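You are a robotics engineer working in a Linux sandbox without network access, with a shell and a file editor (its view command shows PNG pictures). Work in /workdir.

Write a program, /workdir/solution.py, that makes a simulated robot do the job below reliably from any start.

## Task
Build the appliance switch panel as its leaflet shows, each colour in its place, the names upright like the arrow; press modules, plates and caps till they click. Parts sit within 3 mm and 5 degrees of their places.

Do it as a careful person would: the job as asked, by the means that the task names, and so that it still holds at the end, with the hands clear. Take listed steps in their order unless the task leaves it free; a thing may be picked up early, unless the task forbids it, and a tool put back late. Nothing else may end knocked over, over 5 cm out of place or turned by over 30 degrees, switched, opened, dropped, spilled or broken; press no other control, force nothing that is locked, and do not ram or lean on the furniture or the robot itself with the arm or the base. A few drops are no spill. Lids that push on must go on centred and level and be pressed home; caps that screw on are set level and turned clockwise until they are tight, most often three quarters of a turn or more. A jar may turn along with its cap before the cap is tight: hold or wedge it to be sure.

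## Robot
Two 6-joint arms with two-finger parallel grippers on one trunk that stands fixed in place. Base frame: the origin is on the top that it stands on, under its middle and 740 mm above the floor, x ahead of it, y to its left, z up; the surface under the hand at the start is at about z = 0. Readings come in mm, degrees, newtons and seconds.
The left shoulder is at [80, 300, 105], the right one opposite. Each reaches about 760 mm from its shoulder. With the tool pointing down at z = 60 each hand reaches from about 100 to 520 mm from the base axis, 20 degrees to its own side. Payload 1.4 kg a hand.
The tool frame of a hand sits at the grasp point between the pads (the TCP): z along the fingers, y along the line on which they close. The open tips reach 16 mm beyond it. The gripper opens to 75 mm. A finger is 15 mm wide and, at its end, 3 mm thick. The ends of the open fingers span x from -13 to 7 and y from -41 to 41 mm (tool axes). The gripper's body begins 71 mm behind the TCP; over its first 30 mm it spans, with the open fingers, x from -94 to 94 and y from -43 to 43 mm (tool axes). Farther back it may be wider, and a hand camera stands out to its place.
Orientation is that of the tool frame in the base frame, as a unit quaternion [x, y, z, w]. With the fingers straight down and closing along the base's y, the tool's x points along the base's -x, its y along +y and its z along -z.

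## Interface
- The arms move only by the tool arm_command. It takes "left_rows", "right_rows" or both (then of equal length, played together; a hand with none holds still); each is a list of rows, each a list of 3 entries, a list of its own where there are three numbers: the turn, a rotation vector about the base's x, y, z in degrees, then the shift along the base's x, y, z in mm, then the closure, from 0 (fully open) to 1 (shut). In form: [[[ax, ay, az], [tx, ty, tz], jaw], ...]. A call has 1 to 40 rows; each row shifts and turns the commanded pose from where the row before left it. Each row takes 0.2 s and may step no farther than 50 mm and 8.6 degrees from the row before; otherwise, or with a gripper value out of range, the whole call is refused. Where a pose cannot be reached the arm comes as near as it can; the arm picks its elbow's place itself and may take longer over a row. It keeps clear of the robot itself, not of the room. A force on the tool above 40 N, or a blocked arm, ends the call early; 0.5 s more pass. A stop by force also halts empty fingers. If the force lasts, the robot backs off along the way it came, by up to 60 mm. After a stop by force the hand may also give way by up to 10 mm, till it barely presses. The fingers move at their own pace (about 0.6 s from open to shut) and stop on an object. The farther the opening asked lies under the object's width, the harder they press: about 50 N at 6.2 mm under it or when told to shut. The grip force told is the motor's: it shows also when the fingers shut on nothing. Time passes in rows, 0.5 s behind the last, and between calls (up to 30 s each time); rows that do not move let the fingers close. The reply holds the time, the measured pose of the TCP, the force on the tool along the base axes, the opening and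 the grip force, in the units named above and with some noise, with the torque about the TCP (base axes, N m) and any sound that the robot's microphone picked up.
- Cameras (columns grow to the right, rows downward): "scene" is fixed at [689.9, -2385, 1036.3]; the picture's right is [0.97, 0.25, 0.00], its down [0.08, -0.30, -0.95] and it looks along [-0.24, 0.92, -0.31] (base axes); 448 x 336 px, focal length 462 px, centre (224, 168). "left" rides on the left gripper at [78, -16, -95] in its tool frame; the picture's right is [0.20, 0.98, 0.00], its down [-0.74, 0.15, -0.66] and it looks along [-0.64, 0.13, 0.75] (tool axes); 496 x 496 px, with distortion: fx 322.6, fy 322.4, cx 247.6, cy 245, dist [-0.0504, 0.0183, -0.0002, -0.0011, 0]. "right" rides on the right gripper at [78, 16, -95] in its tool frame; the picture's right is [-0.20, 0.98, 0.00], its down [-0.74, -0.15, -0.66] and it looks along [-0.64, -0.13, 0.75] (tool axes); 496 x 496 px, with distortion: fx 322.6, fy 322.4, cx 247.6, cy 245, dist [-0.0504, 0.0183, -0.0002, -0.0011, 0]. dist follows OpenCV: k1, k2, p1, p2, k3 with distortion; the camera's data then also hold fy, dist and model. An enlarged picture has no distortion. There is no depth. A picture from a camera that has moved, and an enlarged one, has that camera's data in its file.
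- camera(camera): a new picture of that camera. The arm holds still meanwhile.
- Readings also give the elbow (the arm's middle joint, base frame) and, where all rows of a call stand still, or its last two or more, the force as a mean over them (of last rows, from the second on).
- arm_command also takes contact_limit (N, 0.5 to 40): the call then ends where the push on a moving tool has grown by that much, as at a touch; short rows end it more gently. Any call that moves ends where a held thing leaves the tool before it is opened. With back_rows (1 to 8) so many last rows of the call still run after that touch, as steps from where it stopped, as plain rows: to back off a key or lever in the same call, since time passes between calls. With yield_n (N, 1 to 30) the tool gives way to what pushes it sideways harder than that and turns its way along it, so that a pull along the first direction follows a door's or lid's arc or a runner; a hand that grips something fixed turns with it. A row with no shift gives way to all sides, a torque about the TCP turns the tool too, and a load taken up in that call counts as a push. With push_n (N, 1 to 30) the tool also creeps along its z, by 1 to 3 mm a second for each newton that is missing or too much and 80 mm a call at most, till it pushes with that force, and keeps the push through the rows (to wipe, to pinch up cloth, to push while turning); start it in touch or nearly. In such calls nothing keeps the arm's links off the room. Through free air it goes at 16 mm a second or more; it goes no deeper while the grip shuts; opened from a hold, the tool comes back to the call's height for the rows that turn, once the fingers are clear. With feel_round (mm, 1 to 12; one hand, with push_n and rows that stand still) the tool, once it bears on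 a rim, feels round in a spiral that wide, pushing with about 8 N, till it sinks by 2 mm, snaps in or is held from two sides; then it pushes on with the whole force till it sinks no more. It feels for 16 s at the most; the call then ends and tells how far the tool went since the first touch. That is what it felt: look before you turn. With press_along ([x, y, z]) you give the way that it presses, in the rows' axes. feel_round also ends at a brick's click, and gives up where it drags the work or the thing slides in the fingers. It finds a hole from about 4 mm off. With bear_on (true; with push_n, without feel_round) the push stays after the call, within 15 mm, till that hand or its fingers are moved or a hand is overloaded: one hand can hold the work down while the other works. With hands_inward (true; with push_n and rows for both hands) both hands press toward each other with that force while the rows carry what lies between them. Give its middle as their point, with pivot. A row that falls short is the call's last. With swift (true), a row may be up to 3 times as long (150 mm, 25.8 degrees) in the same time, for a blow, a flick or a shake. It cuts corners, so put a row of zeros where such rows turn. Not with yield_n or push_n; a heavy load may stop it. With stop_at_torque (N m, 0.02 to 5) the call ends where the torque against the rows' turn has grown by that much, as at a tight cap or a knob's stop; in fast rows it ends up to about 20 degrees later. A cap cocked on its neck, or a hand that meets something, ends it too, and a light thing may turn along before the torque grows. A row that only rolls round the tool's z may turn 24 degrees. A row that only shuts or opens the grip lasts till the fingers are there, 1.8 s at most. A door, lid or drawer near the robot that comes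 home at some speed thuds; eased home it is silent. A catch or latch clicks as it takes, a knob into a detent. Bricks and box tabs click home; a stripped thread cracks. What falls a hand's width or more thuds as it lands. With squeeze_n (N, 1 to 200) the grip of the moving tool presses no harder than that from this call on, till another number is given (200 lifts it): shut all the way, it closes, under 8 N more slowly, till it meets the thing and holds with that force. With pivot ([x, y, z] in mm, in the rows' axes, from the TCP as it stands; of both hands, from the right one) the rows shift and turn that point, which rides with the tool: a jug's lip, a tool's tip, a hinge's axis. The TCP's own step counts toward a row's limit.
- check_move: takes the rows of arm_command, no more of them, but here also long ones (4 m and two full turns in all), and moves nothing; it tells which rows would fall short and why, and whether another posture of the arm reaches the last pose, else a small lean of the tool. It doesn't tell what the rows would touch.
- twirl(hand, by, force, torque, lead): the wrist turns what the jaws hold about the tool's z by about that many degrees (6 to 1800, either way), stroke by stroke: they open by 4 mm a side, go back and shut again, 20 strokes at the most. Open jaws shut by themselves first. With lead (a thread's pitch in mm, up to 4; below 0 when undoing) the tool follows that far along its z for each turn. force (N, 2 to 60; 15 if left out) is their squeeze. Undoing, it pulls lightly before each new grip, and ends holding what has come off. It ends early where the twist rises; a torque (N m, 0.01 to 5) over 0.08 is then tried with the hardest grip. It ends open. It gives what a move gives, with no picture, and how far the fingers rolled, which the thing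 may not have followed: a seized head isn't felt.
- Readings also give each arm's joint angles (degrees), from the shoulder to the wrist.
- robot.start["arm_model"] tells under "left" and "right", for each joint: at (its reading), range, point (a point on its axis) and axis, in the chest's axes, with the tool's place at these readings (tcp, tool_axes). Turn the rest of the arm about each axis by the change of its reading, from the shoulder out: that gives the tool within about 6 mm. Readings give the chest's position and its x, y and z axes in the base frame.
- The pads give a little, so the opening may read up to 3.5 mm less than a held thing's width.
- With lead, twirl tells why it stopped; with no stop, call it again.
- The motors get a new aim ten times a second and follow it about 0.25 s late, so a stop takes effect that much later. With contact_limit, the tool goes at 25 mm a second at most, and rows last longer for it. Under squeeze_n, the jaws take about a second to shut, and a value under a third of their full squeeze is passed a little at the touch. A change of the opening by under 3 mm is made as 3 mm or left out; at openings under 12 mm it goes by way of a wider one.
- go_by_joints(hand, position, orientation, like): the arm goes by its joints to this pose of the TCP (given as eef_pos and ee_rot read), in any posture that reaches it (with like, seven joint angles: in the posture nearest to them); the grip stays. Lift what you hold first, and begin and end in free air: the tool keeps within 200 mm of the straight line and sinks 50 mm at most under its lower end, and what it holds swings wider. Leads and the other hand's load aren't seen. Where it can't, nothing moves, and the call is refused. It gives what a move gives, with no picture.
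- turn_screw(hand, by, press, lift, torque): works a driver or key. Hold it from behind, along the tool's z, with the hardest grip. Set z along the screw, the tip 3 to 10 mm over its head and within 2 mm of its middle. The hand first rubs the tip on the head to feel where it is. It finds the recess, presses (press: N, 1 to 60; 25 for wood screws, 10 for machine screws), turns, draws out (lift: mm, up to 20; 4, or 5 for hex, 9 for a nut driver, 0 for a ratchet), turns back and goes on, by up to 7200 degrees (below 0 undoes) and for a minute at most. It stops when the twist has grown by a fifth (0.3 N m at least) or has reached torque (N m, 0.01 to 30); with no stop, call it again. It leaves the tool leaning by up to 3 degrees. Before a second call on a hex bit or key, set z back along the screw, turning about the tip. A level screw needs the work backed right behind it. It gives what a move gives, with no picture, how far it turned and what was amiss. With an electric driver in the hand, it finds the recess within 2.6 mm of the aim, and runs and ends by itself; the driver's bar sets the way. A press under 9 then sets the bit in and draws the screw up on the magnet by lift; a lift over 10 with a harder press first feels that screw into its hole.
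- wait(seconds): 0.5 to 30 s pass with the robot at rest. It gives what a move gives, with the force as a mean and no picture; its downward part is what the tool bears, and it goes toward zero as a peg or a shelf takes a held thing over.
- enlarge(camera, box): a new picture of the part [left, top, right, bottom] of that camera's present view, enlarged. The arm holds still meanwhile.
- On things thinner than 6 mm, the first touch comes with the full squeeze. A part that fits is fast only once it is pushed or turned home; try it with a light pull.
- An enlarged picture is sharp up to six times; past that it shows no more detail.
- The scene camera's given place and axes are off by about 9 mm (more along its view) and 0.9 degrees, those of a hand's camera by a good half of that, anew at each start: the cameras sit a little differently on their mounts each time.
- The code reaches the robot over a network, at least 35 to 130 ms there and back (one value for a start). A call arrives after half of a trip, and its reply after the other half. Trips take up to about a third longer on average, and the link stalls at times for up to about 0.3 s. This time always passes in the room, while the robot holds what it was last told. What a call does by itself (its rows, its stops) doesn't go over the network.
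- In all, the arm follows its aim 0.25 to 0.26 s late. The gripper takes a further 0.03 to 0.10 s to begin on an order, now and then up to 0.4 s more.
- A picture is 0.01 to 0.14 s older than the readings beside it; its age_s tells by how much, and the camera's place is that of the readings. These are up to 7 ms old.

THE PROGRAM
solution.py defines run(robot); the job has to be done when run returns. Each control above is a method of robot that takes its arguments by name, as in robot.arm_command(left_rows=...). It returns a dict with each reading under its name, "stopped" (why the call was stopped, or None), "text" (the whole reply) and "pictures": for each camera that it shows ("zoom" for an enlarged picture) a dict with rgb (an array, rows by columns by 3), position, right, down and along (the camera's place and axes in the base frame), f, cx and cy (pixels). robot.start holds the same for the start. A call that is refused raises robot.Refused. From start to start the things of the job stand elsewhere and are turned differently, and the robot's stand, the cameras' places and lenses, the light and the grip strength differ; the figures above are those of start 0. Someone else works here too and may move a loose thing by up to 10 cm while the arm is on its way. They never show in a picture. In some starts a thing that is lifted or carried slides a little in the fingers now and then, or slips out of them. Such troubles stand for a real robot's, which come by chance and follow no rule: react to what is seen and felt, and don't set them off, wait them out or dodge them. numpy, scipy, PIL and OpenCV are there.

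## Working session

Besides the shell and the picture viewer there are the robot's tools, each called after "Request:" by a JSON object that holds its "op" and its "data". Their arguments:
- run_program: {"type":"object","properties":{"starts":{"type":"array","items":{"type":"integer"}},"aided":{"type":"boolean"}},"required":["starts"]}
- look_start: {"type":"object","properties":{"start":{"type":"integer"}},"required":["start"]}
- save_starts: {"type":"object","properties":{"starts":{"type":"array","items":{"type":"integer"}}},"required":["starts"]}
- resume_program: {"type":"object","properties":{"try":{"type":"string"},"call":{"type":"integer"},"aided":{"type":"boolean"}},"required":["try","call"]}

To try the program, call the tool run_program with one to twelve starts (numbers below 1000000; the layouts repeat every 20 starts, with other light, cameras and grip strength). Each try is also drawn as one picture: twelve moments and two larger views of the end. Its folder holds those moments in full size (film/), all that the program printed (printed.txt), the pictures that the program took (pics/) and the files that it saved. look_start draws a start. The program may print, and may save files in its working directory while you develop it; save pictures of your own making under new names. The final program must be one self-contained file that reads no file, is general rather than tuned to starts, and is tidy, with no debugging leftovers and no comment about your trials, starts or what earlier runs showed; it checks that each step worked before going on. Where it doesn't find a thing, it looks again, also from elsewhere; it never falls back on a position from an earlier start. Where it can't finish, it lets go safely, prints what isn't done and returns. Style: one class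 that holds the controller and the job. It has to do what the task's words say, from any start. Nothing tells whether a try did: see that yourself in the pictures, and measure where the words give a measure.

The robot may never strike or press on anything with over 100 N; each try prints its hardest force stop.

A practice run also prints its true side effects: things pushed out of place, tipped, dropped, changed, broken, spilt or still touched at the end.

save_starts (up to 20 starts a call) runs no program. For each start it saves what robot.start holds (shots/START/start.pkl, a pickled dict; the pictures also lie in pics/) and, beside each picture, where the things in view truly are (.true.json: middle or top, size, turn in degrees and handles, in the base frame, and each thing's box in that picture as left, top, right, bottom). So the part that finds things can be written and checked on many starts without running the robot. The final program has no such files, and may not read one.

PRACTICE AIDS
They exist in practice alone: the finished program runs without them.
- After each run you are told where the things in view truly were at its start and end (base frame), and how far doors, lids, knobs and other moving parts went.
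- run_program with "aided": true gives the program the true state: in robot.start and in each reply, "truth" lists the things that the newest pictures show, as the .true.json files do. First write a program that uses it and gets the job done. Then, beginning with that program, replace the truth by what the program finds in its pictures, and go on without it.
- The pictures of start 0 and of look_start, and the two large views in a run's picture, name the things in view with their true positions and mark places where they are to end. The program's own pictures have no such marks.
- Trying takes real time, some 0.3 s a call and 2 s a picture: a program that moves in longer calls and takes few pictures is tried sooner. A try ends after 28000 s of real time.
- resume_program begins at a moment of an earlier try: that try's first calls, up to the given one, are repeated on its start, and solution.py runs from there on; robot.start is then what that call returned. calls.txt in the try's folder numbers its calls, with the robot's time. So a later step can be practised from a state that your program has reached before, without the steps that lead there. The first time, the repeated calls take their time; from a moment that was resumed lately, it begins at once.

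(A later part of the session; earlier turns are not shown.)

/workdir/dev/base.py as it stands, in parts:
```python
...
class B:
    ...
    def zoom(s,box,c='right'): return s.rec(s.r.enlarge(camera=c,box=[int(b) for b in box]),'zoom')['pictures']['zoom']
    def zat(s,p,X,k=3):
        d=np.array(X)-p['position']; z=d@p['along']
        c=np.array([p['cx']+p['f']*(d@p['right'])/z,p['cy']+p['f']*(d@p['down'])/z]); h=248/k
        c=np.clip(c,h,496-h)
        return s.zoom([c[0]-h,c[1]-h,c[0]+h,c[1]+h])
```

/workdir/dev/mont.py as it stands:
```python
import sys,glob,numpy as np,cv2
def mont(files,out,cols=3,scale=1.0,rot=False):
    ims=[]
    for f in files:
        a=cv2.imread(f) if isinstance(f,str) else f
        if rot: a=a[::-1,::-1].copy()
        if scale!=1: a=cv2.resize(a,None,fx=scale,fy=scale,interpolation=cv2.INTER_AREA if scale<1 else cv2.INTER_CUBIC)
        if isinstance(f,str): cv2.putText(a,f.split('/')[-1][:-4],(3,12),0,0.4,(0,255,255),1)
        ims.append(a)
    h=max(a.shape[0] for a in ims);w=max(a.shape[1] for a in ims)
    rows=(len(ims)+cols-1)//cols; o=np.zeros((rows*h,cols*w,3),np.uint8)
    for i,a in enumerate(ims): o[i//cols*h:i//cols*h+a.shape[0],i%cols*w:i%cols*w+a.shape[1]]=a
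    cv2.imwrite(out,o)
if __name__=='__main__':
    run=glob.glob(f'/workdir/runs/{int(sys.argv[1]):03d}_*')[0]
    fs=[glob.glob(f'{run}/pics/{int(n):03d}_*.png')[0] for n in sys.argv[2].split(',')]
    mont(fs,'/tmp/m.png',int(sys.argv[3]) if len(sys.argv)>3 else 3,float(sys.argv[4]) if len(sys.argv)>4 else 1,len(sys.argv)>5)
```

```bash
cd /workdir; ls runs/005_start5/pics | grep png | tr '\n' ' '; python3 - <<'EOF'
import glob,sys
sys.path.insert(0,'dev')
from mont import mont
fs=sorted(glob.glob('runs/005_start5/pics/*zoom.png'))
mont([fs[i] for i in (0,1,2,3,4,5,6,8,10,11,12,14)],'/tmp/m.png',4,0.8,True)
EOF
```

```text
000_left.png 000_right.png 000_scene.png 003_right.png 004_zoom.png 007_right.png 008_zoom.png 010_right.png 011_zoom.png 014_right.png 015_zoom.png 017_right.png 018_zoom.png 020_right.png 021_zoom.png 024_right.png 025_zoom.png 027_right.png 028_zoom.png 030_right.png 031_zoom.png 034_right.png 036_right.png 037_zoom.png 039_right.png 042_right.png 043_zoom.png 045_right.png 046_zoom.png 049_right.png 050_zoom.png 052_right.png 053_zoom.png 056_right.png 057_zoom.png 059_right.png 062_right.png 064_right.png 067_right.png 068_zoom.png 070_right.png 072_right.png 075_right.png 077_right.png 079_right.png 082_right.png 084_right.png 086_right.png 087_zoom.png 
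```

View /tmp/m.png

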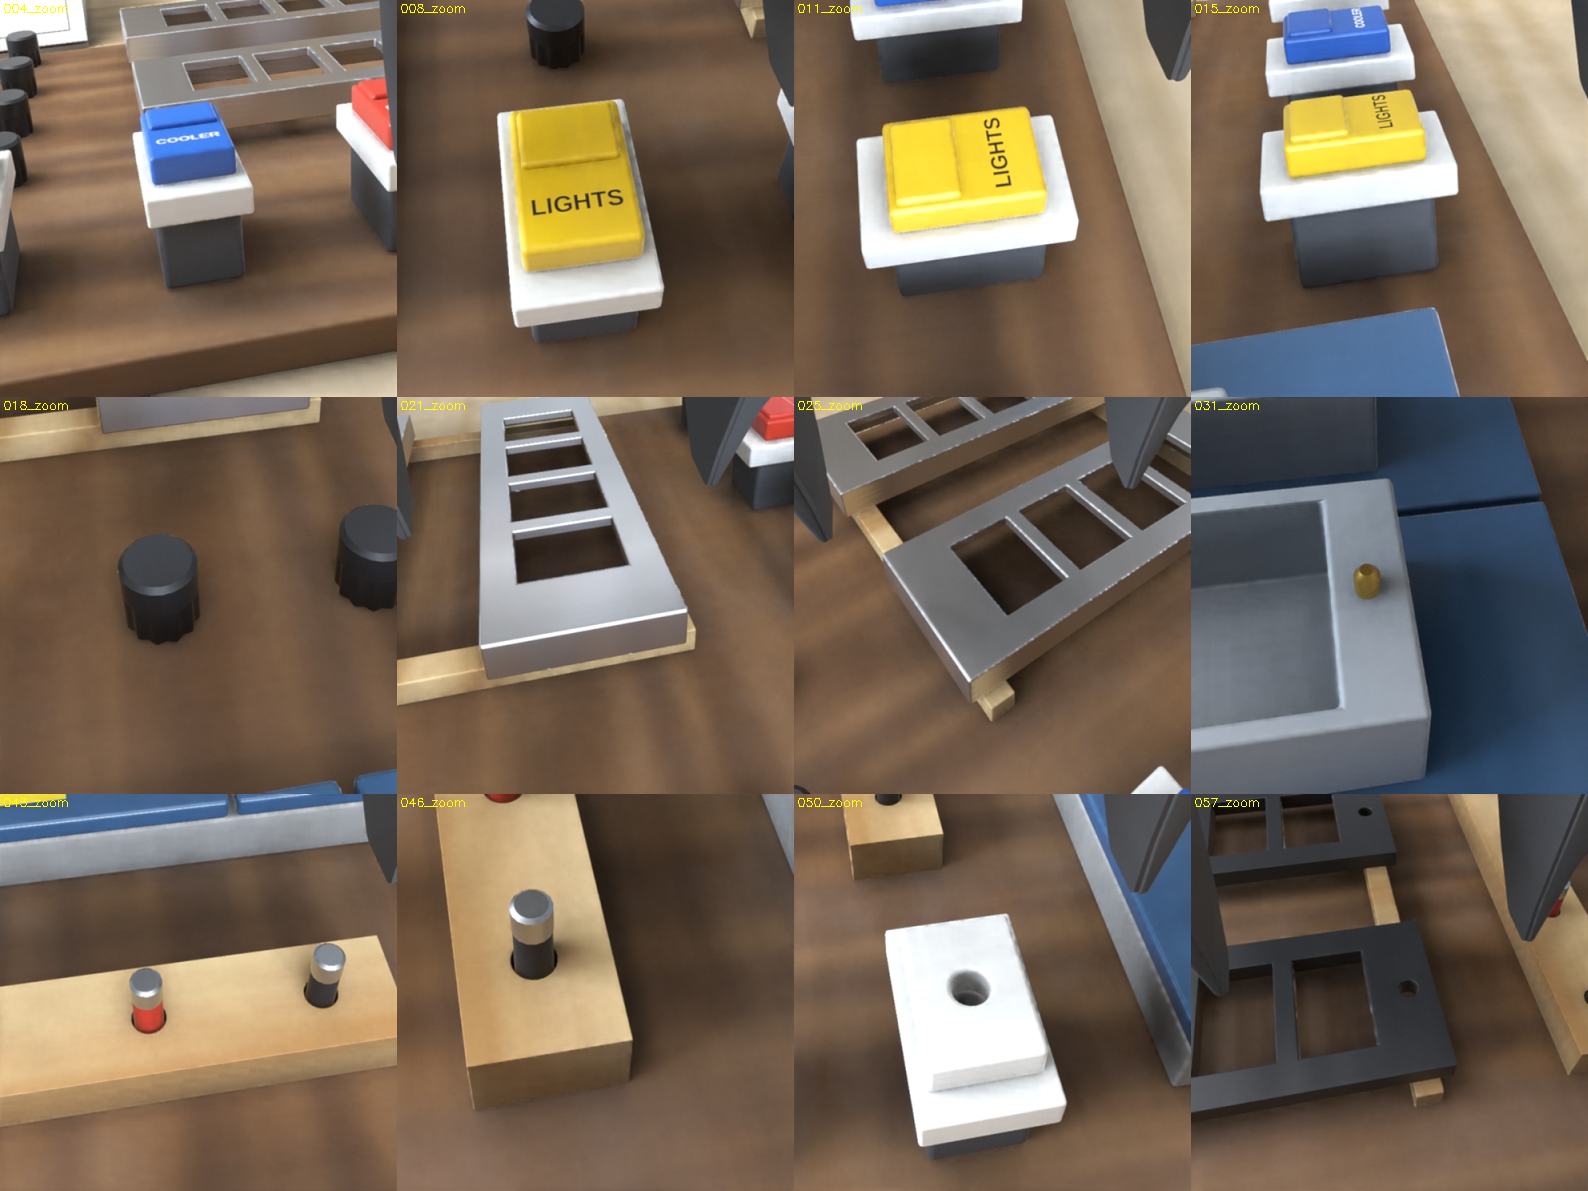

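```bash
cd /workdir; cat > dev/vis.py <<'EOF'
import numpy as np, cv2, json, glob
from scipy.spatial.transform import Rotation as Rot
np.set_printoptions(precision=2,suppress=True,linewidth=200)
def T_(R=np.eye(3),t=(0,0,0)):
    T=np.eye(4);T[:3,:3]=R;T[:3,3]=t;return T
def inv(T): return T_(T[:3,:3].T,-T[:3,:3].T@T[:3,3])
def ex(x): return T_(Rot.from_rotvec(x[3:]).as_matrix(),x[:3])
def lg(T): return np.r_[T[:3,3],Rot.from_matrix(T[:3,:3]).as_rotvec()]
def ap(T,P): return P@T[:3,:3].T+T[:3,3]
def rz(a): return Rot.from_euler('z',a,degrees=True).as_matrix()
BOARD=T_(rz(-45),(357,-279,0))
class Pic:
    def __init__(s,p,rgb=None):
        rgb=p['rgb'] if rgb is None else rgb
        s.f=p['f'];s.fy=p.get('fy',p['f']);s.c=np.array([p['cx'],p['cy']])-0.5
        R=np.array([p['right'],p['down'],p['along']]).T;U,_,V=np.linalg.svd(R)
        s.read=T_(U@V,p['position'])
        if 'dist' in p:
            K=np.array([[s.f,0,s.c[0]],[0,s.fy,s.c[1]],[0,0,1]])
            m=cv2.initUndistortRectifyMap(K,np.array(p['dist'],float),None,K,rgb.shape[1::-1],cv2.CV_32FC1)
            rgb=cv2.remap(rgb,m[0],m[1],cv2.INTER_CUBIC,borderMode=cv2.BORDER_REPLICATE)
        s.rgb=rgb
        a=np.log(rgb.astype(np.float32)+25)
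        s.img=cv2.GaussianBlur(a,(0,0),0.8)
        s.gx=cv2.Sobel(s.img,cv2.CV_32F,1,0,scale=1/8);s.gy=cv2.Sobel(s.img,cv2.CV_32F,0,1,scale=1/8)
    def proj(s,Pc): return Pc[...,:2]/Pc[...,2:]*[s.f,s.fy]+s.c
def load(f):
    return Pic(json.load(open(f[:-4]+'.json')),cv2.imread(f)[...,::-1].copy())
def samp(im,xy):
    sh=xy.shape[:-1]; q=xy.reshape(-1,2).astype(np.float32); n=len(q); pad=(-n)%1024
    q=np.vstack([q,np.zeros((pad,2),np.float32)]).reshape(-1,1024,2)
    o=cv2.remap(im,q,None,cv2.INTER_LINEAR,borderMode=cv2.BORDER_REPLICATE)
    return o.reshape(n+pad,-1)[:n].reshape(*sh,-1)
class Shape:
    def __init__(s): s.segs=[];s.boxes=[];s.cyls=[];s.circ=[]
    def rect(s,x0,x1,y0,y1,z):
        c=[(x0,y0,z),(x1,y0,z),(x1,y1,z),(x0,y1,z)]
        s.segs+=[(c[i],c[(i+1)%4]) for i in range(4)]
    def wire(s,x0,x1,y0,y1,z0,z1,bottom=True):
        s.rect(x0,x1,y0,y1,z1)
        if bottom: s.rect(x0,x1,y0,y1,z0)
        s.segs+=[((x,y,z0),(x,y,z1)) for x in (x0,x1) for y in (y0,y1)]
    def solid(s,x0,x1,y0,y1,z0,z1): s.boxes.append((x0,y0,z0,x1,y1,z1))
    def box(s,*a,**k): s.wire(*a,**k); s.solid(*a)
    def cbox(s,x,y,w,h,z0,z1,**k): s.box(x-w/2,x+w/2,y-h/2,y+h/2,z0,z1,**k)
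    def circle(s,x,y,r,z): s.circ.append((x,y,r,z))
    def cyl(s,x,y,r,z0,z1,ends=True):
        s.cyls.append((x,y,r,z0,z1))
        if ends: s.circle(x,y,r,z0); s.circle(x,y,r,z1)
    def points(s,eye,counts=None,step=2.):
        P=[];D=[];C=[];k=0
        def cnt(n):
            nonlocal k
            n=counts[k] if counts is not None else max(2,int(n)); k+=1; C.append(n); return n
        segs=list(s.segs)
        for x,y,r,z0,z1 in s.cyls:
            e=eye[:2]-[x,y]; d=max(np.linalg.norm(e),r*1.001); a=np.arctan2(e[1],e[0]); b=np.arccos(r/d)
            for t in (a-b,a+b): segs.append(((x+r*np.cos(t),y+r*np.sin(t),z0),(x+r*np.cos(t),y+r*np.sin(t),z1)))
        for a,b in segs:
            a=np.array(a,float);b=np.array(b,float);L=np.linalg.norm(b-a);n=cnt(L/step)
            m=min(1.,L*.3)/max(L,1e-6); t=np.linspace(m,1-m,n)[:,None]
            P.append(a+t*(b-a));D.append(np.repeat([(b-a)/max(L,1e-6)],n,0))
        for x,y,r,z in s.circ:
            n=cnt(max(16,6.28*r/step));t=np.arange(n)*2*np.pi/n
            P.append(np.c_[x+r*np.cos(t),y+r*np.sin(t),z+0*t]);D.append(np.c_[-np.sin(t),np.cos(t),0*t])
        return np.vstack(P),np.vstack(D),C
    def hides(s,eye,P,eps=.25):
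        d=eye-P; d=np.where(np.abs(d)<1e-9,1e-9,d); h=np.zeros(len(P),bool)
        if s.boxes:
            B=np.array(s.boxes,float)
            t0=(B[None,:,:3]+eps-P[:,None])/d[:,None];t1=(B[None,:,3:]-eps-P[:,None])/d[:,None]
            lo=np.minimum(t0,t1).max(2);hi=np.maximum(t0,t1).min(2)
            h|=((lo<hi)&(hi>0)&(lo<1)).any(1)
        for x,y,r,z0,z1 in s.cyls:
            q=P[:,:2]-[x,y];a=(d[:,:2]**2).sum(1);b=(q*d[:,:2]).sum(1);c=(q*q).sum(1)-(r-eps)**2
            disc=b*b-a*c;sq=np.sqrt(np.maximum(disc,0))
            ta=(z0+eps-P[:,2])/d[:,2];tb=(z1-eps-P[:,2])/d[:,2]
            lo=np.maximum((-b-sq)/a,np.minimum(ta,tb));hi=np.minimum((-b+sq)/a,np.maximum(ta,tb))
            h|=(disc>0)&(lo<hi)&(hi>0)&(lo<1)
        return h
def normals(pic,Pc,Dc):
    a=pic.proj(Pc);t=pic.proj(Pc+Dc*.1)-a;L=np.linalg.norm(t,axis=1,keepdims=True);t=t/np.maximum(L,1e-9)
    return a,np.c_[-t[:,1],t[:,0]],L[:,0]*10
def search(pic,a,n,rng):
    o=np.arange(-rng-1,rng+1.01,.5);t=np.c_[n[:,1],-n[:,0]]
    q=a[:,None,None]+o[None,:,None,None]*n[:,None,None]+np.array([-1.5,0,1.5])[None,None,:,None]*t[:,None,None]
    gx=samp(pic.gx,q).mean(2);gy=samp(pic.gy,q).mean(2)
    g=np.linalg.norm(gx*n[:,None,:1]+gy*n[:,None,1:],axis=2);gt=np.linalg.norm(gx*t[:,None,:1]+gy*t[:,None,1:],axis=2)
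    m=g[:,1:-1];pk=(m>=g[:,:-2])&(m>g[:,2:])&(m>.012)&(m>1.6*gt[:,1:-1])
    sc=np.where(pk,np.sqrt(m)*np.exp(-.5*(o[1:-1]/(rng*.7))**2),0)
    i=sc.argmax(1);r=np.arange(len(a));ok=sc[r,i]>0;i=i+1
    den=g[r,i-1]-2*g[r,i]+g[r,i+1];d=o[i]+.25*(g[r,i-1]-g[r,i+1])/np.where(den<-1e-9,den,-1e9)
    return d,np.where(ok,np.minimum(g[r,i]/.05,1),0)
EOF
cat > dev/geo.py <<'EOF'
from vis import *
G=dict(zp=30.,zt=33.,zb=63.,bw=146.,bh=52.,vn=-35.,vf=45.,iw=114.,ih=40.,pin=64.,pr=2.6,pz=68.,
 fv1=4.,fv2=90.,pitch=28.,ww=21.,wh=33.,hr=3.,hu=64.,
 mw=20.,mh=32.,mz1=24.,mz2=30.,mz3=36.,rw=20.,rh=30.,hz3=38.,hw=20.,hh=30.,hor=4.,
 pww=22.,pwh=32.,pt=2.5,ph=12.5,ru=-163.,rw_=20.,rv0=-36.,rv1=121.,fr=3.15,fz=38.,fv=-22.,fs=43.,cu=163.,cr=7.5,cz=27.,
 railu=63.,railw=8.,railv0=-26.,railv1=120.,au0=-108.,au1=-80.,av0=35.,av1=80.,lv=-78.,lw=22.,lh=16.,mv=-85.,gap=1.)
def grid(s,x,y,z0,z1,g,ww,wh,zi):
    s.wire(x-73,x+73,y-26,y+26,z0,z1)
    s.solid(x-73,x+73,y-26,y-wh/2,z0,z1);s.solid(x-73,x+73,y+wh/2,y+26,z0,z1)
    e=[x-73]
    for k in range(4):
        c=x+(k-1.5)*g['pitch'];s.wire(c-ww/2,c+ww/2,y-wh/2,y+wh/2,zi,z1);e+=[c-ww/2,c+ww/2]
    e.append(x+73)
    for k in range(5): s.solid(e[2*k],e[2*k+1],y-26,y+26,zi if 0<k<4 else z0,z1)
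def model(g):
    s=Shape()
    s.box(-370,370,-125,125,0,12)
    s.box(-115,115,-95,95,12,g['zt'])
    s.segs+=[((-115,0,g['zt']),(115,0,g['zt']))][:0]
    s.rect(g['au0'],g['au1'],g['av0'],g['av1'],g['zt'])
    for v in (g['vn'],g['vf']):
        w,h,a,b=g['bw']/2,g['bh']/2,g['iw']/2,g['ih']/2
        s.wire(-w,w,v-h,v+h,g['zt'],g['zb']);s.rect(-a,a,v-b,v+b,g['zb'])
        s.solid(-w,w,v-h,v+h,g['zt'],g['zb'])
        for x in (-g['pin'],g['pin']): s.cyl(x,v,g['pr'],g['zb'],g['pz'],ends=False)
    for v in (g['fv1'],g['fv2']):
        grid(s,-285,v,20,27,g,g['ww'],g['wh'],20)
        for x in (-1,1): s.circle(-285+x*g['hu'],v,g['hr'],27)
        grid(s,285,v,20,20+g['ph'],g,g['pww'],g['pwh'],20+g['ph']-g['pt'])
    for c in (-285,285):
        for x in (-1,1): s.box(c+x*g['railu']-g['railw']/2,c+x*g['railu']+g['railw']/2,g['railv0'],g['railv1'],12,20)
    for k in range(4):
        for sg in (-1,1):
            u=sg*(160+60*k);v=g['mv']
            s.cbox(u,v,g['mw'],g['mh'],12,12+g['mz1']);s.cbox(u,v,26,42,12+g['mz1'],12+g['mz2'])
            if sg>0: s.cbox(u,v,g['rw'],g['rh'],12+g['mz2'],12+g['mz3'])
            else: s.cbox(u,v,g['hw'],g['hh'],12+g['mz2'],12+g['hz3']); s.circle(u,v,g['hor'],12+g['hz3'])
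        v=g['fv']+k*g['fs']
        s.cyl(g['cu'],v,g['cr'],12,g['cz']); s.cyl(g['ru'],v,g['fr'],26,g['fz'])
    s.box(g['ru']-g['rw_']/2,g['ru']+g['rw_']/2,g['rv0'],g['rv1'],12,26)
    return s
def gripmask(pic):
    # coarse mask for the open gripper in normalised image coordinates
    poly=np.array([(0,496),(0,395),(40,350),(130,232),(150,222),(168,235),(185,400),(230,400),(245,425),(355,425),(335,300),(315,200),(328,190),(345,215),(496,345),(496,496)],float)
    q=(poly-[247.6,245])/322.6*1.01*pic.f+pic.c
    m=np.zeros(pic.rgb.shape[:2],np.uint8);cv2.fillPoly(m,[q.round().astype(np.int32)],1)
    k=int(12*pic.f/322)*2+1
    return cv2.dilate(m,np.ones((k,k),np.uint8))
def visible(pic,s,C,mask,step=2.5):
    P,D,cn=s.points(C[:3,3],step=step);Pc=ap(inv(C),P)
    ok=(Pc[:,2]>30)&(Pc[:,2]<420);a=pic.proj(np.where(ok[:,None],Pc,1));ok&=(a>5).all(1)&(a<490).all(1)
    i=np.nonzero(ok)[0];i=i[mask[a[i,1].astype(int),a[i,0].astype(int)]==0];i=i[~s.hides(C[:3,3],P[i])]
    return P,D,cn,i
def draw(pic,s,C,k=2):
    P,D,cn,i=visible(pic,s,C,gripmask(pic),1.5*322/pic.f*1.5)
    im=cv2.resize(pic.rgb[...,::-1],None,fx=k,fy=k,interpolation=cv2.INTER_CUBIC)
    for x,y in (pic.proj(ap(inv(C),P[i]))+.5)*k: im[int(y),int(x)]=(0,255,0); im[int(y)-1,int(x)]=(0,255,0)
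    return im
EOF
cat > /tmp/t.py <<'EOF'
import sys; sys.path.insert(0,'/workdir/dev')
from geo import *
from mont import mont
s=model(G);o=[]
for f in ['004_start14/pics/028_right','004_start14/pics/025_right','004_start14/pics/030_right','005_start5/pics/075_right']:
    p=load('/workdir/runs/'+f+'.png'); o.append(draw(p,s,inv(BOARD)@p.read,2))
mont(o,'/tmp/m.png',2,0.75,True)
EOF
python3 /tmp/t.py
```

```text
(no output)
```

View /tmp/m.png

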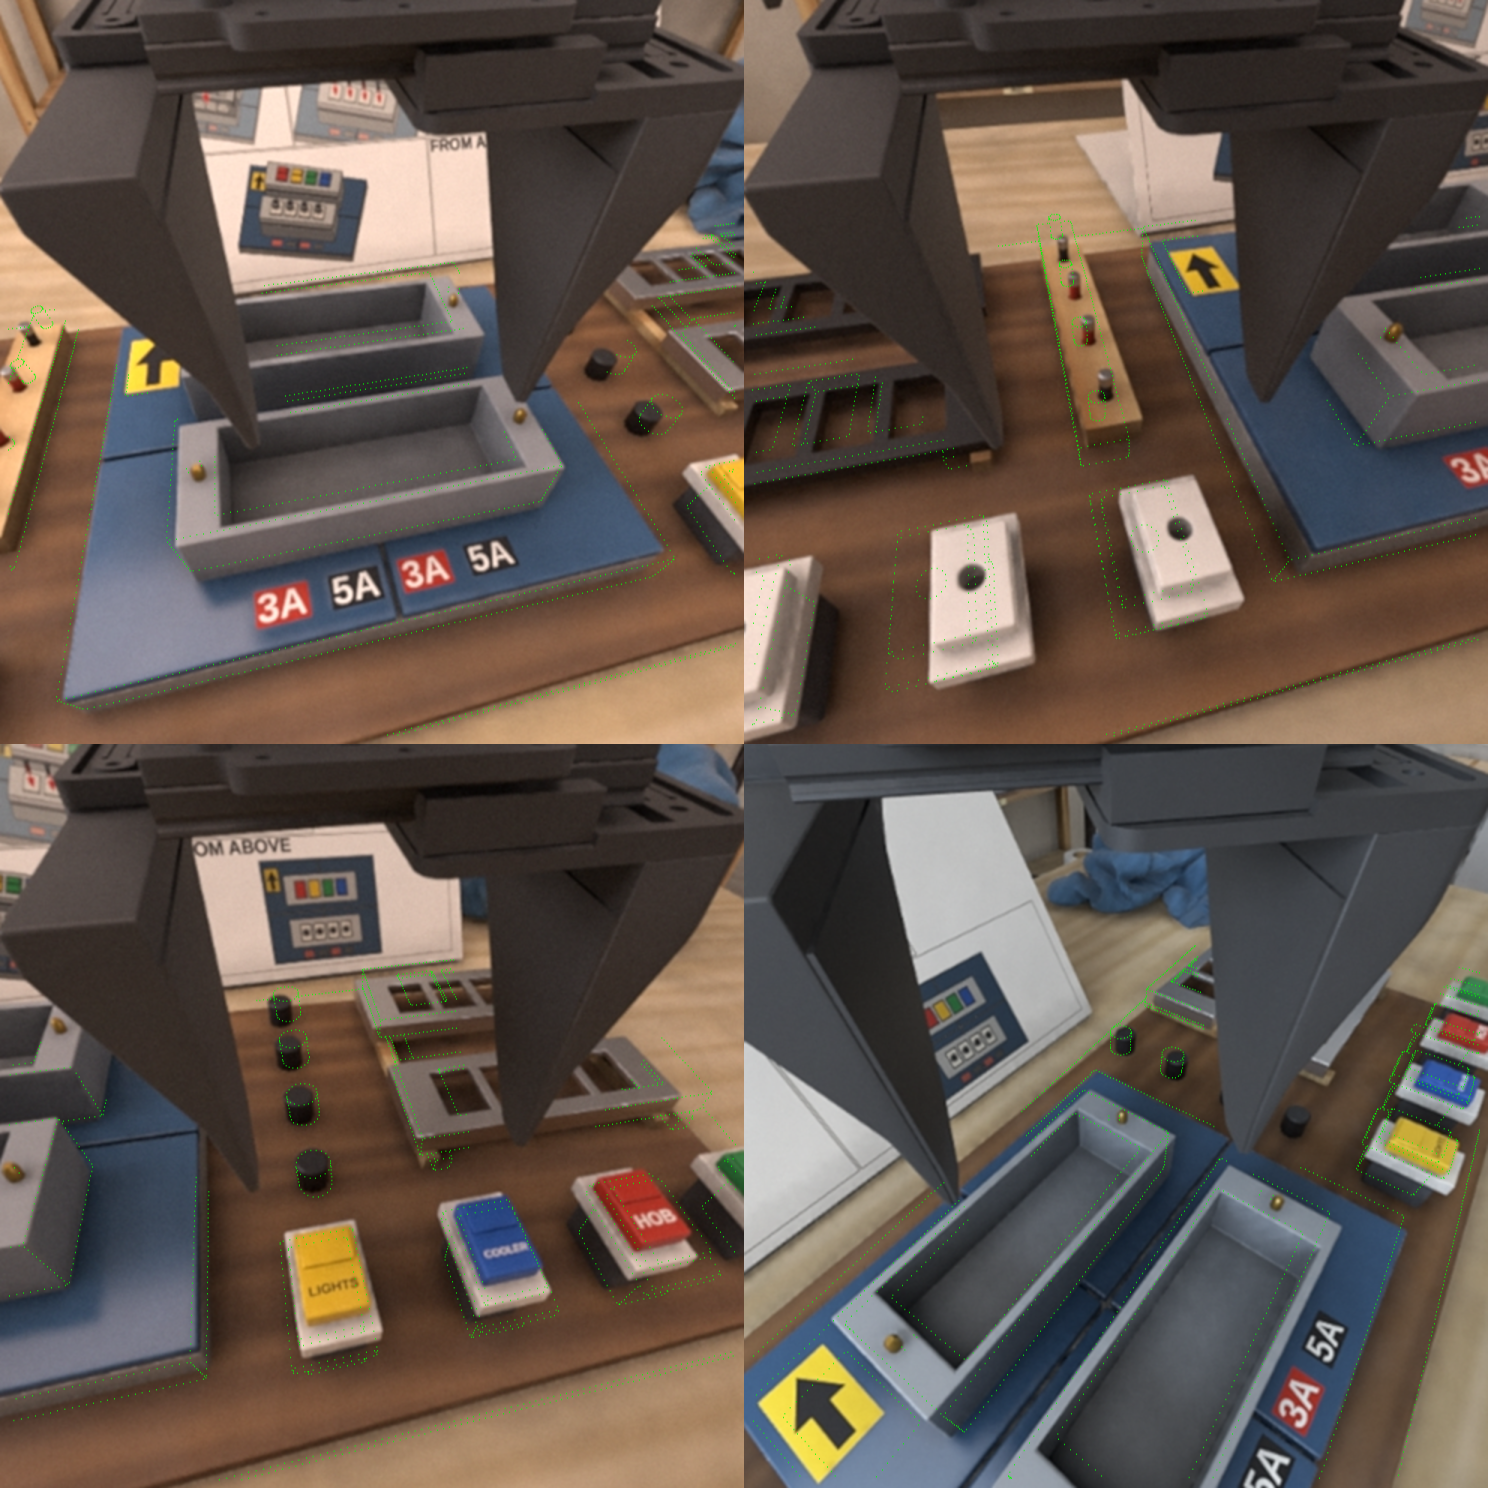

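```bash
cd /workdir; cat > dev/ba.py <<'EOF'
from geo import *
import pickle,sys
def jac(pic,Pc,n):
    # d(pixel along n)/d(twist applied to points in camera frame, about (0,0,130))
    z=Pc[:,2];g=np.c_[n[:,0]*pic.f/z,n[:,1]*pic.fy/z,-(n[:,0]*Pc[:,0]*pic.f+n[:,1]*Pc[:,1]*pic.fy)/z**2]
    return np.c_[g,np.cross(Pc-[0,0,130],g)],g
PV=T_(t=(0,0,130))
def refine(pic,P,D,C,rngs,C0):
    W=inv(C);pr=np.diag(1/np.array([8,8,8,.06,.06,.06])**2)
    for rng in rngs:
        Pc=ap(W,P);a,n,L=normals(pic,Pc,D@W[:3,:3].T);d,w=search(pic,a,n,rng);J,_=jac(pic,Pc,n)
        x0=lg(inv(PV)@W@C0@PV);x=np.zeros(6)
        for k in range(4):
            r=d-J@x;c=rng*(.6 if k==0 else .25);ww=w/(1+(r/c)**2)**2*.1
            x=np.linalg.solve(J.T@(J*ww[:,None])+pr,J.T@(ww*d)-pr@x0)
        W=PV@ex(x)@inv(PV)@W
    return inv(W),np.mean(w*np.exp(-.5*((d-J@x)/1.)**2))
def track(pic,s,C0,mask):
    P,D,cn,i=visible(pic,s,C0,mask,4);P=P[i];D=D[i];W=inv(C0)
    a,n,L=normals(pic,ap(W,P),D@W[:3,:3].T)
    sh=np.array([(x,y) for x in range(-39,40,3) for y in range(-39,40,3)],float)
    q=a[None]+sh[:,None];g=np.linalg.norm(samp(pic.gx,q)*n[:,:1]+samp(pic.gy,q)*n[:,1:],axis=2)
    sc=cv2.GaussianBlur(np.minimum(g,.08).mean(1).reshape(27,27),(0,0),.7).ravel();best=[]
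    for k in range(5):
        j=sc.argmax();sc[np.linalg.norm(sh-sh[j],axis=1)<10]=-1
        C=C0@inv(ex(np.r_[sh[j]/pic.f*170,0,0,0,0]))
        best.append(refine(pic,P,D,C,[14,12,10,8,6,5,4,3],C0))
    C=max(best,key=lambda b:b[1])[0]
    P,D,cn,i=visible(pic,s,C,mask,2.5)
    return refine(pic,P[i],D[i],C,[5,4,3,3],C0)
def ba(pics,Cs,g,free,rngs):
    for rng in rngs:
        s=model(g);ss=[model({**g,k:g[k]+.1}) for k in free];nf=len(free);N=nf+6*len(pics);rows=[]
        for m,(pic,C) in enumerate(zip(pics,Cs)):
            kz=pic.f/322;P,D,cn,i=visible(pic,s,C,pic.mask,2.5/kz);W=inv(C);Pc=ap(W,P[i])
            a,n,L=normals(pic,Pc,D[i]@W[:3,:3].T);d,w=search(pic,a,n,int(rng*kz**.7+.5));J,gr=jac(pic,Pc,n);gr=gr@W[:3,:3]
            Jg=np.array([((q.points(C[:3,3],cn)[0][i]-P[i])*gr).sum(1)*10 for q in ss]).T
            rows.append((np.c_[Jg,J],d,w,np.r_[:nf,nf+6*m:nf+6*m+6],kz**.7))
        x=np.zeros(N)
        for k in range(5):
            H=np.diag(np.r_[[.3]*nf,[.01,.01,.01,100,100,100]*len(pics)]);b=np.zeros(N);sc=[]
            for J,d,w,ix,kz in rows:
                r=d-J@x[ix];ww=w/(1+(r/(kz*rng*(.7 if k==0 else .3)))**2)**2/kz**2
                H[np.ix_(ix,ix)]+=J.T@(J*ww[:,None]);b[ix]+=J.T@(ww*d);sc.append(np.mean(w*np.exp(-.5*(r/kz)**2)))
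            x=np.linalg.solve(H,b)
        for k,dx in zip(free,x): g[k]+=dx
        Cs=[inv(PV@ex(x[nf+6*m:nf+6*m+6])@inv(PV)@inv(C)) for m,C in enumerate(Cs)]
        print(rng,np.mean(sc),flush=True)
    print(np.array(sc))
    return Cs,g
if __name__=='__main__':
    fs=sorted(glob.glob('/workdir/runs/00[45]_*/pics/*right.png'));fs=[f for f in fs if '000_' not in f and '007_right' not in f or '005_start5/pics/007' in f][:-5]
    pics=[load(f) for f in fs]
    for p in pics:p.mask=gripmask(p)
    g=dict(G)
    try: g.update(pickle.load(open('/tmp/ba.pkl','rb'))[2])
    except Exception: pass
    g.update(eval(sys.argv[1]) if len(sys.argv)>1 else {})
    s=model(g);r=[track(p,s,inv(BOARD)@p.read,p.mask) for p in pics];print(np.array([a[1] for a in r]))
    free=[k for k in g if k not in('zp','lv','lw','lh','gap')]
    Cs,g=ba(pics,[a[0] for a in r],g,free,[10,8,6,5,4,3])
    print({k:round(float(v),1) for k,v in g.items()})
    pickle.dump((fs,Cs,g),open('/tmp/ba.pkl','wb'))
EOF
cd dev; time python3 ba.py
cat > /tmp/t.py <<'EOF'
import sys,pickle; sys.path.insert(0,'/workdir/dev')
from geo import *
from mont import mont
fs,Cs,g=pickle.load(open('/tmp/ba.pkl','rb'));s=model(g);o=[]
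for k in sys.argv[1].split(','):
    o.append(draw(load(fs[int(k)]),s,Cs[int(k)],2)[:800])
mont(o,'/tmp/m.png',2,0.75,True)
EOF
python3 /tmp/t.py 2,5,6,8
```

```text
[0.59 0.5  0.47 0.55 0.66 0.62 0.55 0.46 0.63 0.62 0.66 0.56 0.66 0.64 0.6  0.65 0.61 0.68 0.61 0.52 0.56 0.51 0.58 0.42 0.46 0.53 0.56 0.45 0.57 0.55 0.37 0.63 0.6  0.54 0.47]
10 0.6211008360605232
8 0.6881112888100082
6 0.7217589239625685
5 0.7367454841655812
4 0.7486888671436661
3 0.7523200983801216
[0.74 0.86 0.89 0.75 0.81 0.74 0.72 0.81 0.77 0.79 0.79 0.63 0.76 0.75 0.69 0.74 0.79 0.79 0.78 0.79 0.75 0.78 0.81 0.7  0.68 0.72 0.76 0.73 0.72 0.78 0.42 0.77 0.73 0.77 0.8 ]
{'zp': 30.0, 'zt': 33.9, 'zb': 65.4, 'bw': 146.0, 'bh': 52.2, 'vn': -40.0, 'vf': 40.3, 'iw': 115.9, 'ih': 44.3, 'pin': 65.0, 'pr': 2.4, 'pz': 68.0, 'fv1': 4.0, 'fv2': 90.2, 'pitch': 28.0, 'ww': 21.9, 'wh': 33.1, 'hr': 2.4, 'hu': 65.1, 'mw': 19.7, 'mh': 31.4, 'mz1': 22.2, 'mz2': 30.5, 'mz3': 37.1, 'rw': 20.6, 'rh': 29.4, 'hz3': 38.0, 'hw': 20.9, 'hh': 29.6, 'hor': 3.4, 'pww': 21.0, 'pwh': 31.1, 'pt': -0.0, 'ph': 11.5, 'ru': -164.9, 'rw_': 24.4, 'rv0': -34.1, 'rv1': 115.4, 'fr': 3.1, 'fz': 39.1, 'fv': -22.1, 'fs': 43.1, 'cu': 163.4, 'cr': 7.2, 'cz': 26.4, 'railu': 65.0, 'railw': 7.9, 'railv0': -26.1, 'railv1': 117.4, 'au0': -108.3, 'au1': -81.6, 'av0': 40.2, 'av1': 81.2, 'lv': -78.0, 'lw': 22.0, 'lh': 16.0, 'mv': -85.1, 'gap': 1.0}
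real	3m41.966s
user	3m44.196s
sys	0m1.508s
```

View /tmp/m.png

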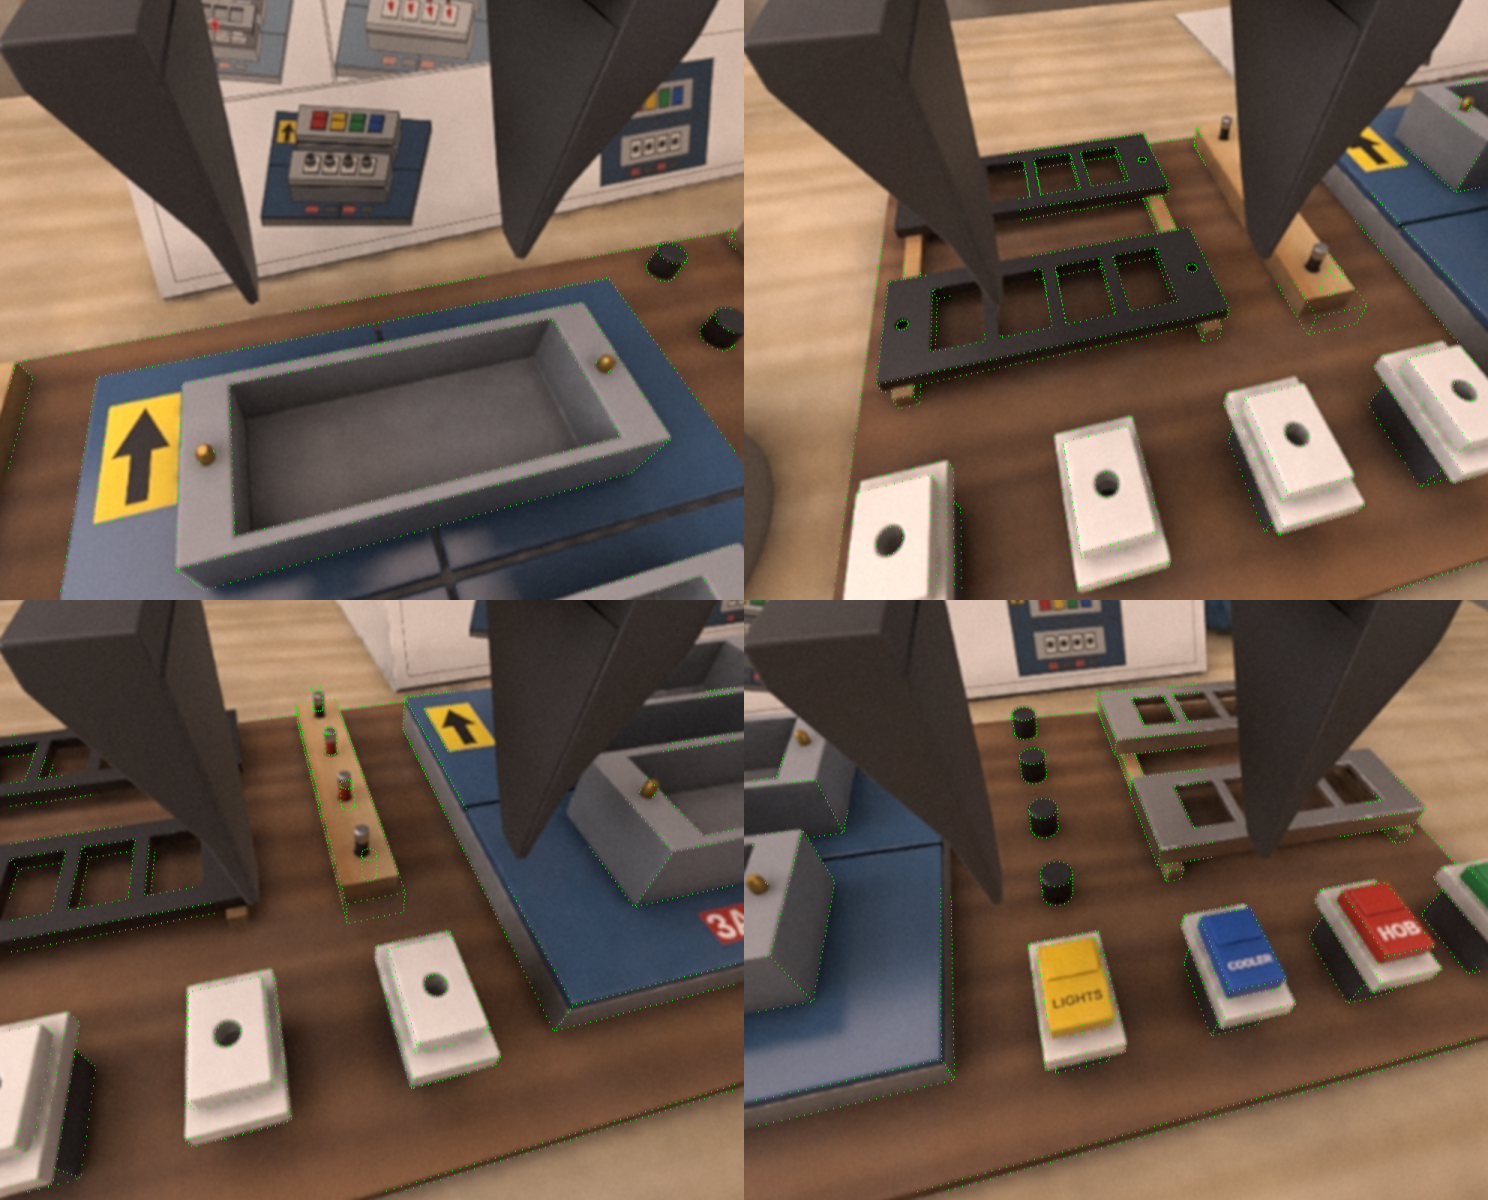

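```bash
cd /workdir/dev; python3 - <<'EOF'
import re
s=open('vis.py').read()
old=s[s.index("        P=[];D=[];C=[];k=0"):s.index("    def hides")]
new='''        segs=list(s.segs)
        for x,y,r,z0,z1 in s.cyls:
            e=eye[:2]-[x,y]; d=max(np.linalg.norm(e),r*1.001); a=np.arctan2(e[1],e[0]); b=np.arccos(r/d)
            for t in (a-b,a+b): segs.append(((x+r*np.cos(t),y+r*np.sin(t),z0),(x+r*np.cos(t),y+r*np.sin(t),z1)))
        S=np.array(segs,float).reshape(-1,2,3);v=S[:,1]-S[:,0];L=np.maximum(np.linalg.norm(v,axis=1),1e-6);Cc=np.array(s.circ,float).reshape(-1,4)
        if counts is None: counts=(np.maximum(2,L/step).astype(int),np.maximum(16,6.28*Cc[:,2]/step).astype(int))
        n=counts[0];j=np.repeat(np.arange(len(n)),n);t=(np.arange(len(j))-(np.cumsum(n)-n)[j])/(n[j]-1);m=(np.minimum(1.,L*.3)/L)[j]
        P=S[j,0]+(m+t*(1-2*m))[:,None]*v[j];D=(v/L[:,None])[j]
        n=counts[1];j=np.repeat(np.arange(len(n)),n);t=(np.arange(len(j))-(np.cumsum(n)-n)[j])/n[j]*2*np.pi;c=Cc[j]
        return np.vstack([P,np.c_[c[:,0]+c[:,2]*np.cos(t),c[:,1]+c[:,2]*np.sin(t),c[:,3]]]),np.vstack([D,np.c_[-np.sin(t),np.cos(t),0*t]]),counts
'''
open('vis.py','w').write(s.replace(old,new))
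s=open('geo.py').read()
s=s.replace("s.cyl(g['cu'],v,g['cr'],12,g['cz']); s.cyl(g['ru'],v,g['fr'],26,g['fz'])","s.cyl(g['cu'],v,g['cr'],12,g['cz']); s.cyl(g['ru'],g['uv']+k*g['us'],g['fr'],26,g['fz'])\n        s.rect((k-1.5)*28-g['lw']/2,(k-1.5)*28+g['lw']/2,g['lv']-g['lh']/2,g['lv']+g['lh']/2,g['zt'])")
s=s.replace("G=dict(","G=dict(uv=-12.,us=40.,")
open('geo.py','w').write(s)
EOF
cat > ba2.py <<'EOF'
from ba import *
fs,Cs,g0=pickle.load(open('/tmp/ba.pkl','rb'));g={**G,**g0}
allf=[];CC=[]
for f,C in zip(fs,Cs):
    if 'zoom' in f: continue
    allf.append(f);CC.append(C);n=int(f.split('/')[-1][:3]);z=f.replace(f'{n:03d}_right',f'{n+1:03d}_zoom')
    if glob.glob(z): allf.append(z);CC.append(C)
pics=[load(f) for f in allf]
for p in pics:p.mask=gripmask(p)
g.update(eval(sys.argv[1]))
Cs,g=ba(pics,CC,g,[k for k in g if k not in('zp','gap')],eval(sys.argv[2]))
print({k:round(float(v),1) for k,v in g.items()})
pickle.dump((allf,Cs,g),open('/tmp/ba.pkl','wb'));print([(i,f[-13:-4]) for i,f in enumerate(allf) if 'zoom' in f])
EOF
time python3 ba2.py "dict(mz1=24.3,pt=2.5,ph=12.3,rv0=-24.,rv1=120.,uv=-11.,us=40.,lv=-79.,lw=22.,lh=16.)" "[8,6,4,3,2]"
```

```text
8 0.7505979078196241
6 0.7834294310429489
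4 0.8056080173414158
3 0.8108139106154398
2 0.8109656357512072
[0.77 0.88 0.93 0.89 0.81 0.84 0.77 0.77 0.83 0.77 0.78 0.8  0.62 0.84 0.76 0.8  0.75 0.86 0.7  0.83 0.73 0.9  0.8  0.9  0.79 0.82 0.78 0.88 0.8  0.96 0.72 0.76 0.97 0.77 0.8  0.91 0.77 0.92 0.77
 0.74 0.82 0.84 0.78 0.85 0.75 0.83 0.77 0.81 0.87 0.77 0.82 0.79]
{'uv': -9.0, 'us': 36.2, 'zp': 30.0, 'zt': 33.6, 'zb': 65.1, 'bw': 146.0, 'bh': 52.2, 'vn': -40.0, 'vf': 40.3, 'iw': 116.0, 'ih': 44.3, 'pin': 65.0, 'pr': 2.4, 'pz': 68.0, 'fv1': 4.0, 'fv2': 90.2, 'pitch': 28.0, 'ww': 21.9, 'wh': 33.1, 'hr': 2.5, 'hu': 65.1, 'mw': 19.9, 'mh': 31.6, 'mz1': 22.3, 'mz2': 30.4, 'mz3': 37.6, 'rw': 20.5, 'rh': 29.5, 'hz3': 37.9, 'hw': 20.7, 'hh': 29.7, 'hor': 3.4, 'pww': 21.6, 'pwh': 31.3, 'pt': -0.0, 'ph': 11.5, 'ru': -164.9, 'rw_': 24.3, 'rv0': -25.1, 'rv1': 115.4, 'fr': 3.1, 'fz': 39.6, 'fv': -22.0, 'fs': 43.1, 'cu': 163.4, 'cr': 7.3, 'cz': 26.2, 'railu': 65.0, 'railw': 8.0, 'railv0': -26.0, 'railv1': 117.5, 'au0': -108.2, 'au1': -82.2, 'av0': 40.3, 'av1': 81.2, 'lv': -80.2, 'lw': 20.2, 'lh': 11.6, 'mv': -85.1, 'gap': 1.0}
[(2, '/014_zoom'), (13, '/004_zoom'), (15, '/008_zoom'), (17, '/011_zoom'), (19, '/015_zoom'), (21, '/018_zoom'), (23, '/021_zoom'), (25, '/025_zoom'), (27, '/028_zoom'), (29, '/031_zoom'), (32, '/037_zoom'), (35, '/043_zoom'), (37, '/046_zoom'), (39, '/050_zoom'), (41, '/053_zoom'), (43, '/057_zoom'), (48, '/068_zoom')]
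real	0m47.797s
user	0m48.594s
sys	0m1.155s
```

```bash
cd /workdir/dev; cat > /tmp/t.py <<'EOF'
import sys,pickle; sys.path.insert(0,'/workdir/dev')
from geo import *
from mont import mont
fs,Cs,g=pickle.load(open('/tmp/ba.pkl','rb'));s=model(g);o=[]
for k in sys.argv[1].split(','):
    o.append(draw(load(fs[int(k)]),s,Cs[int(k)],1))
mont(o,'/tmp/m.png',3,1,True)
EOF
python3 /tmp/t.py 19,21,23,29,35,41
```

```text
(no output)
```

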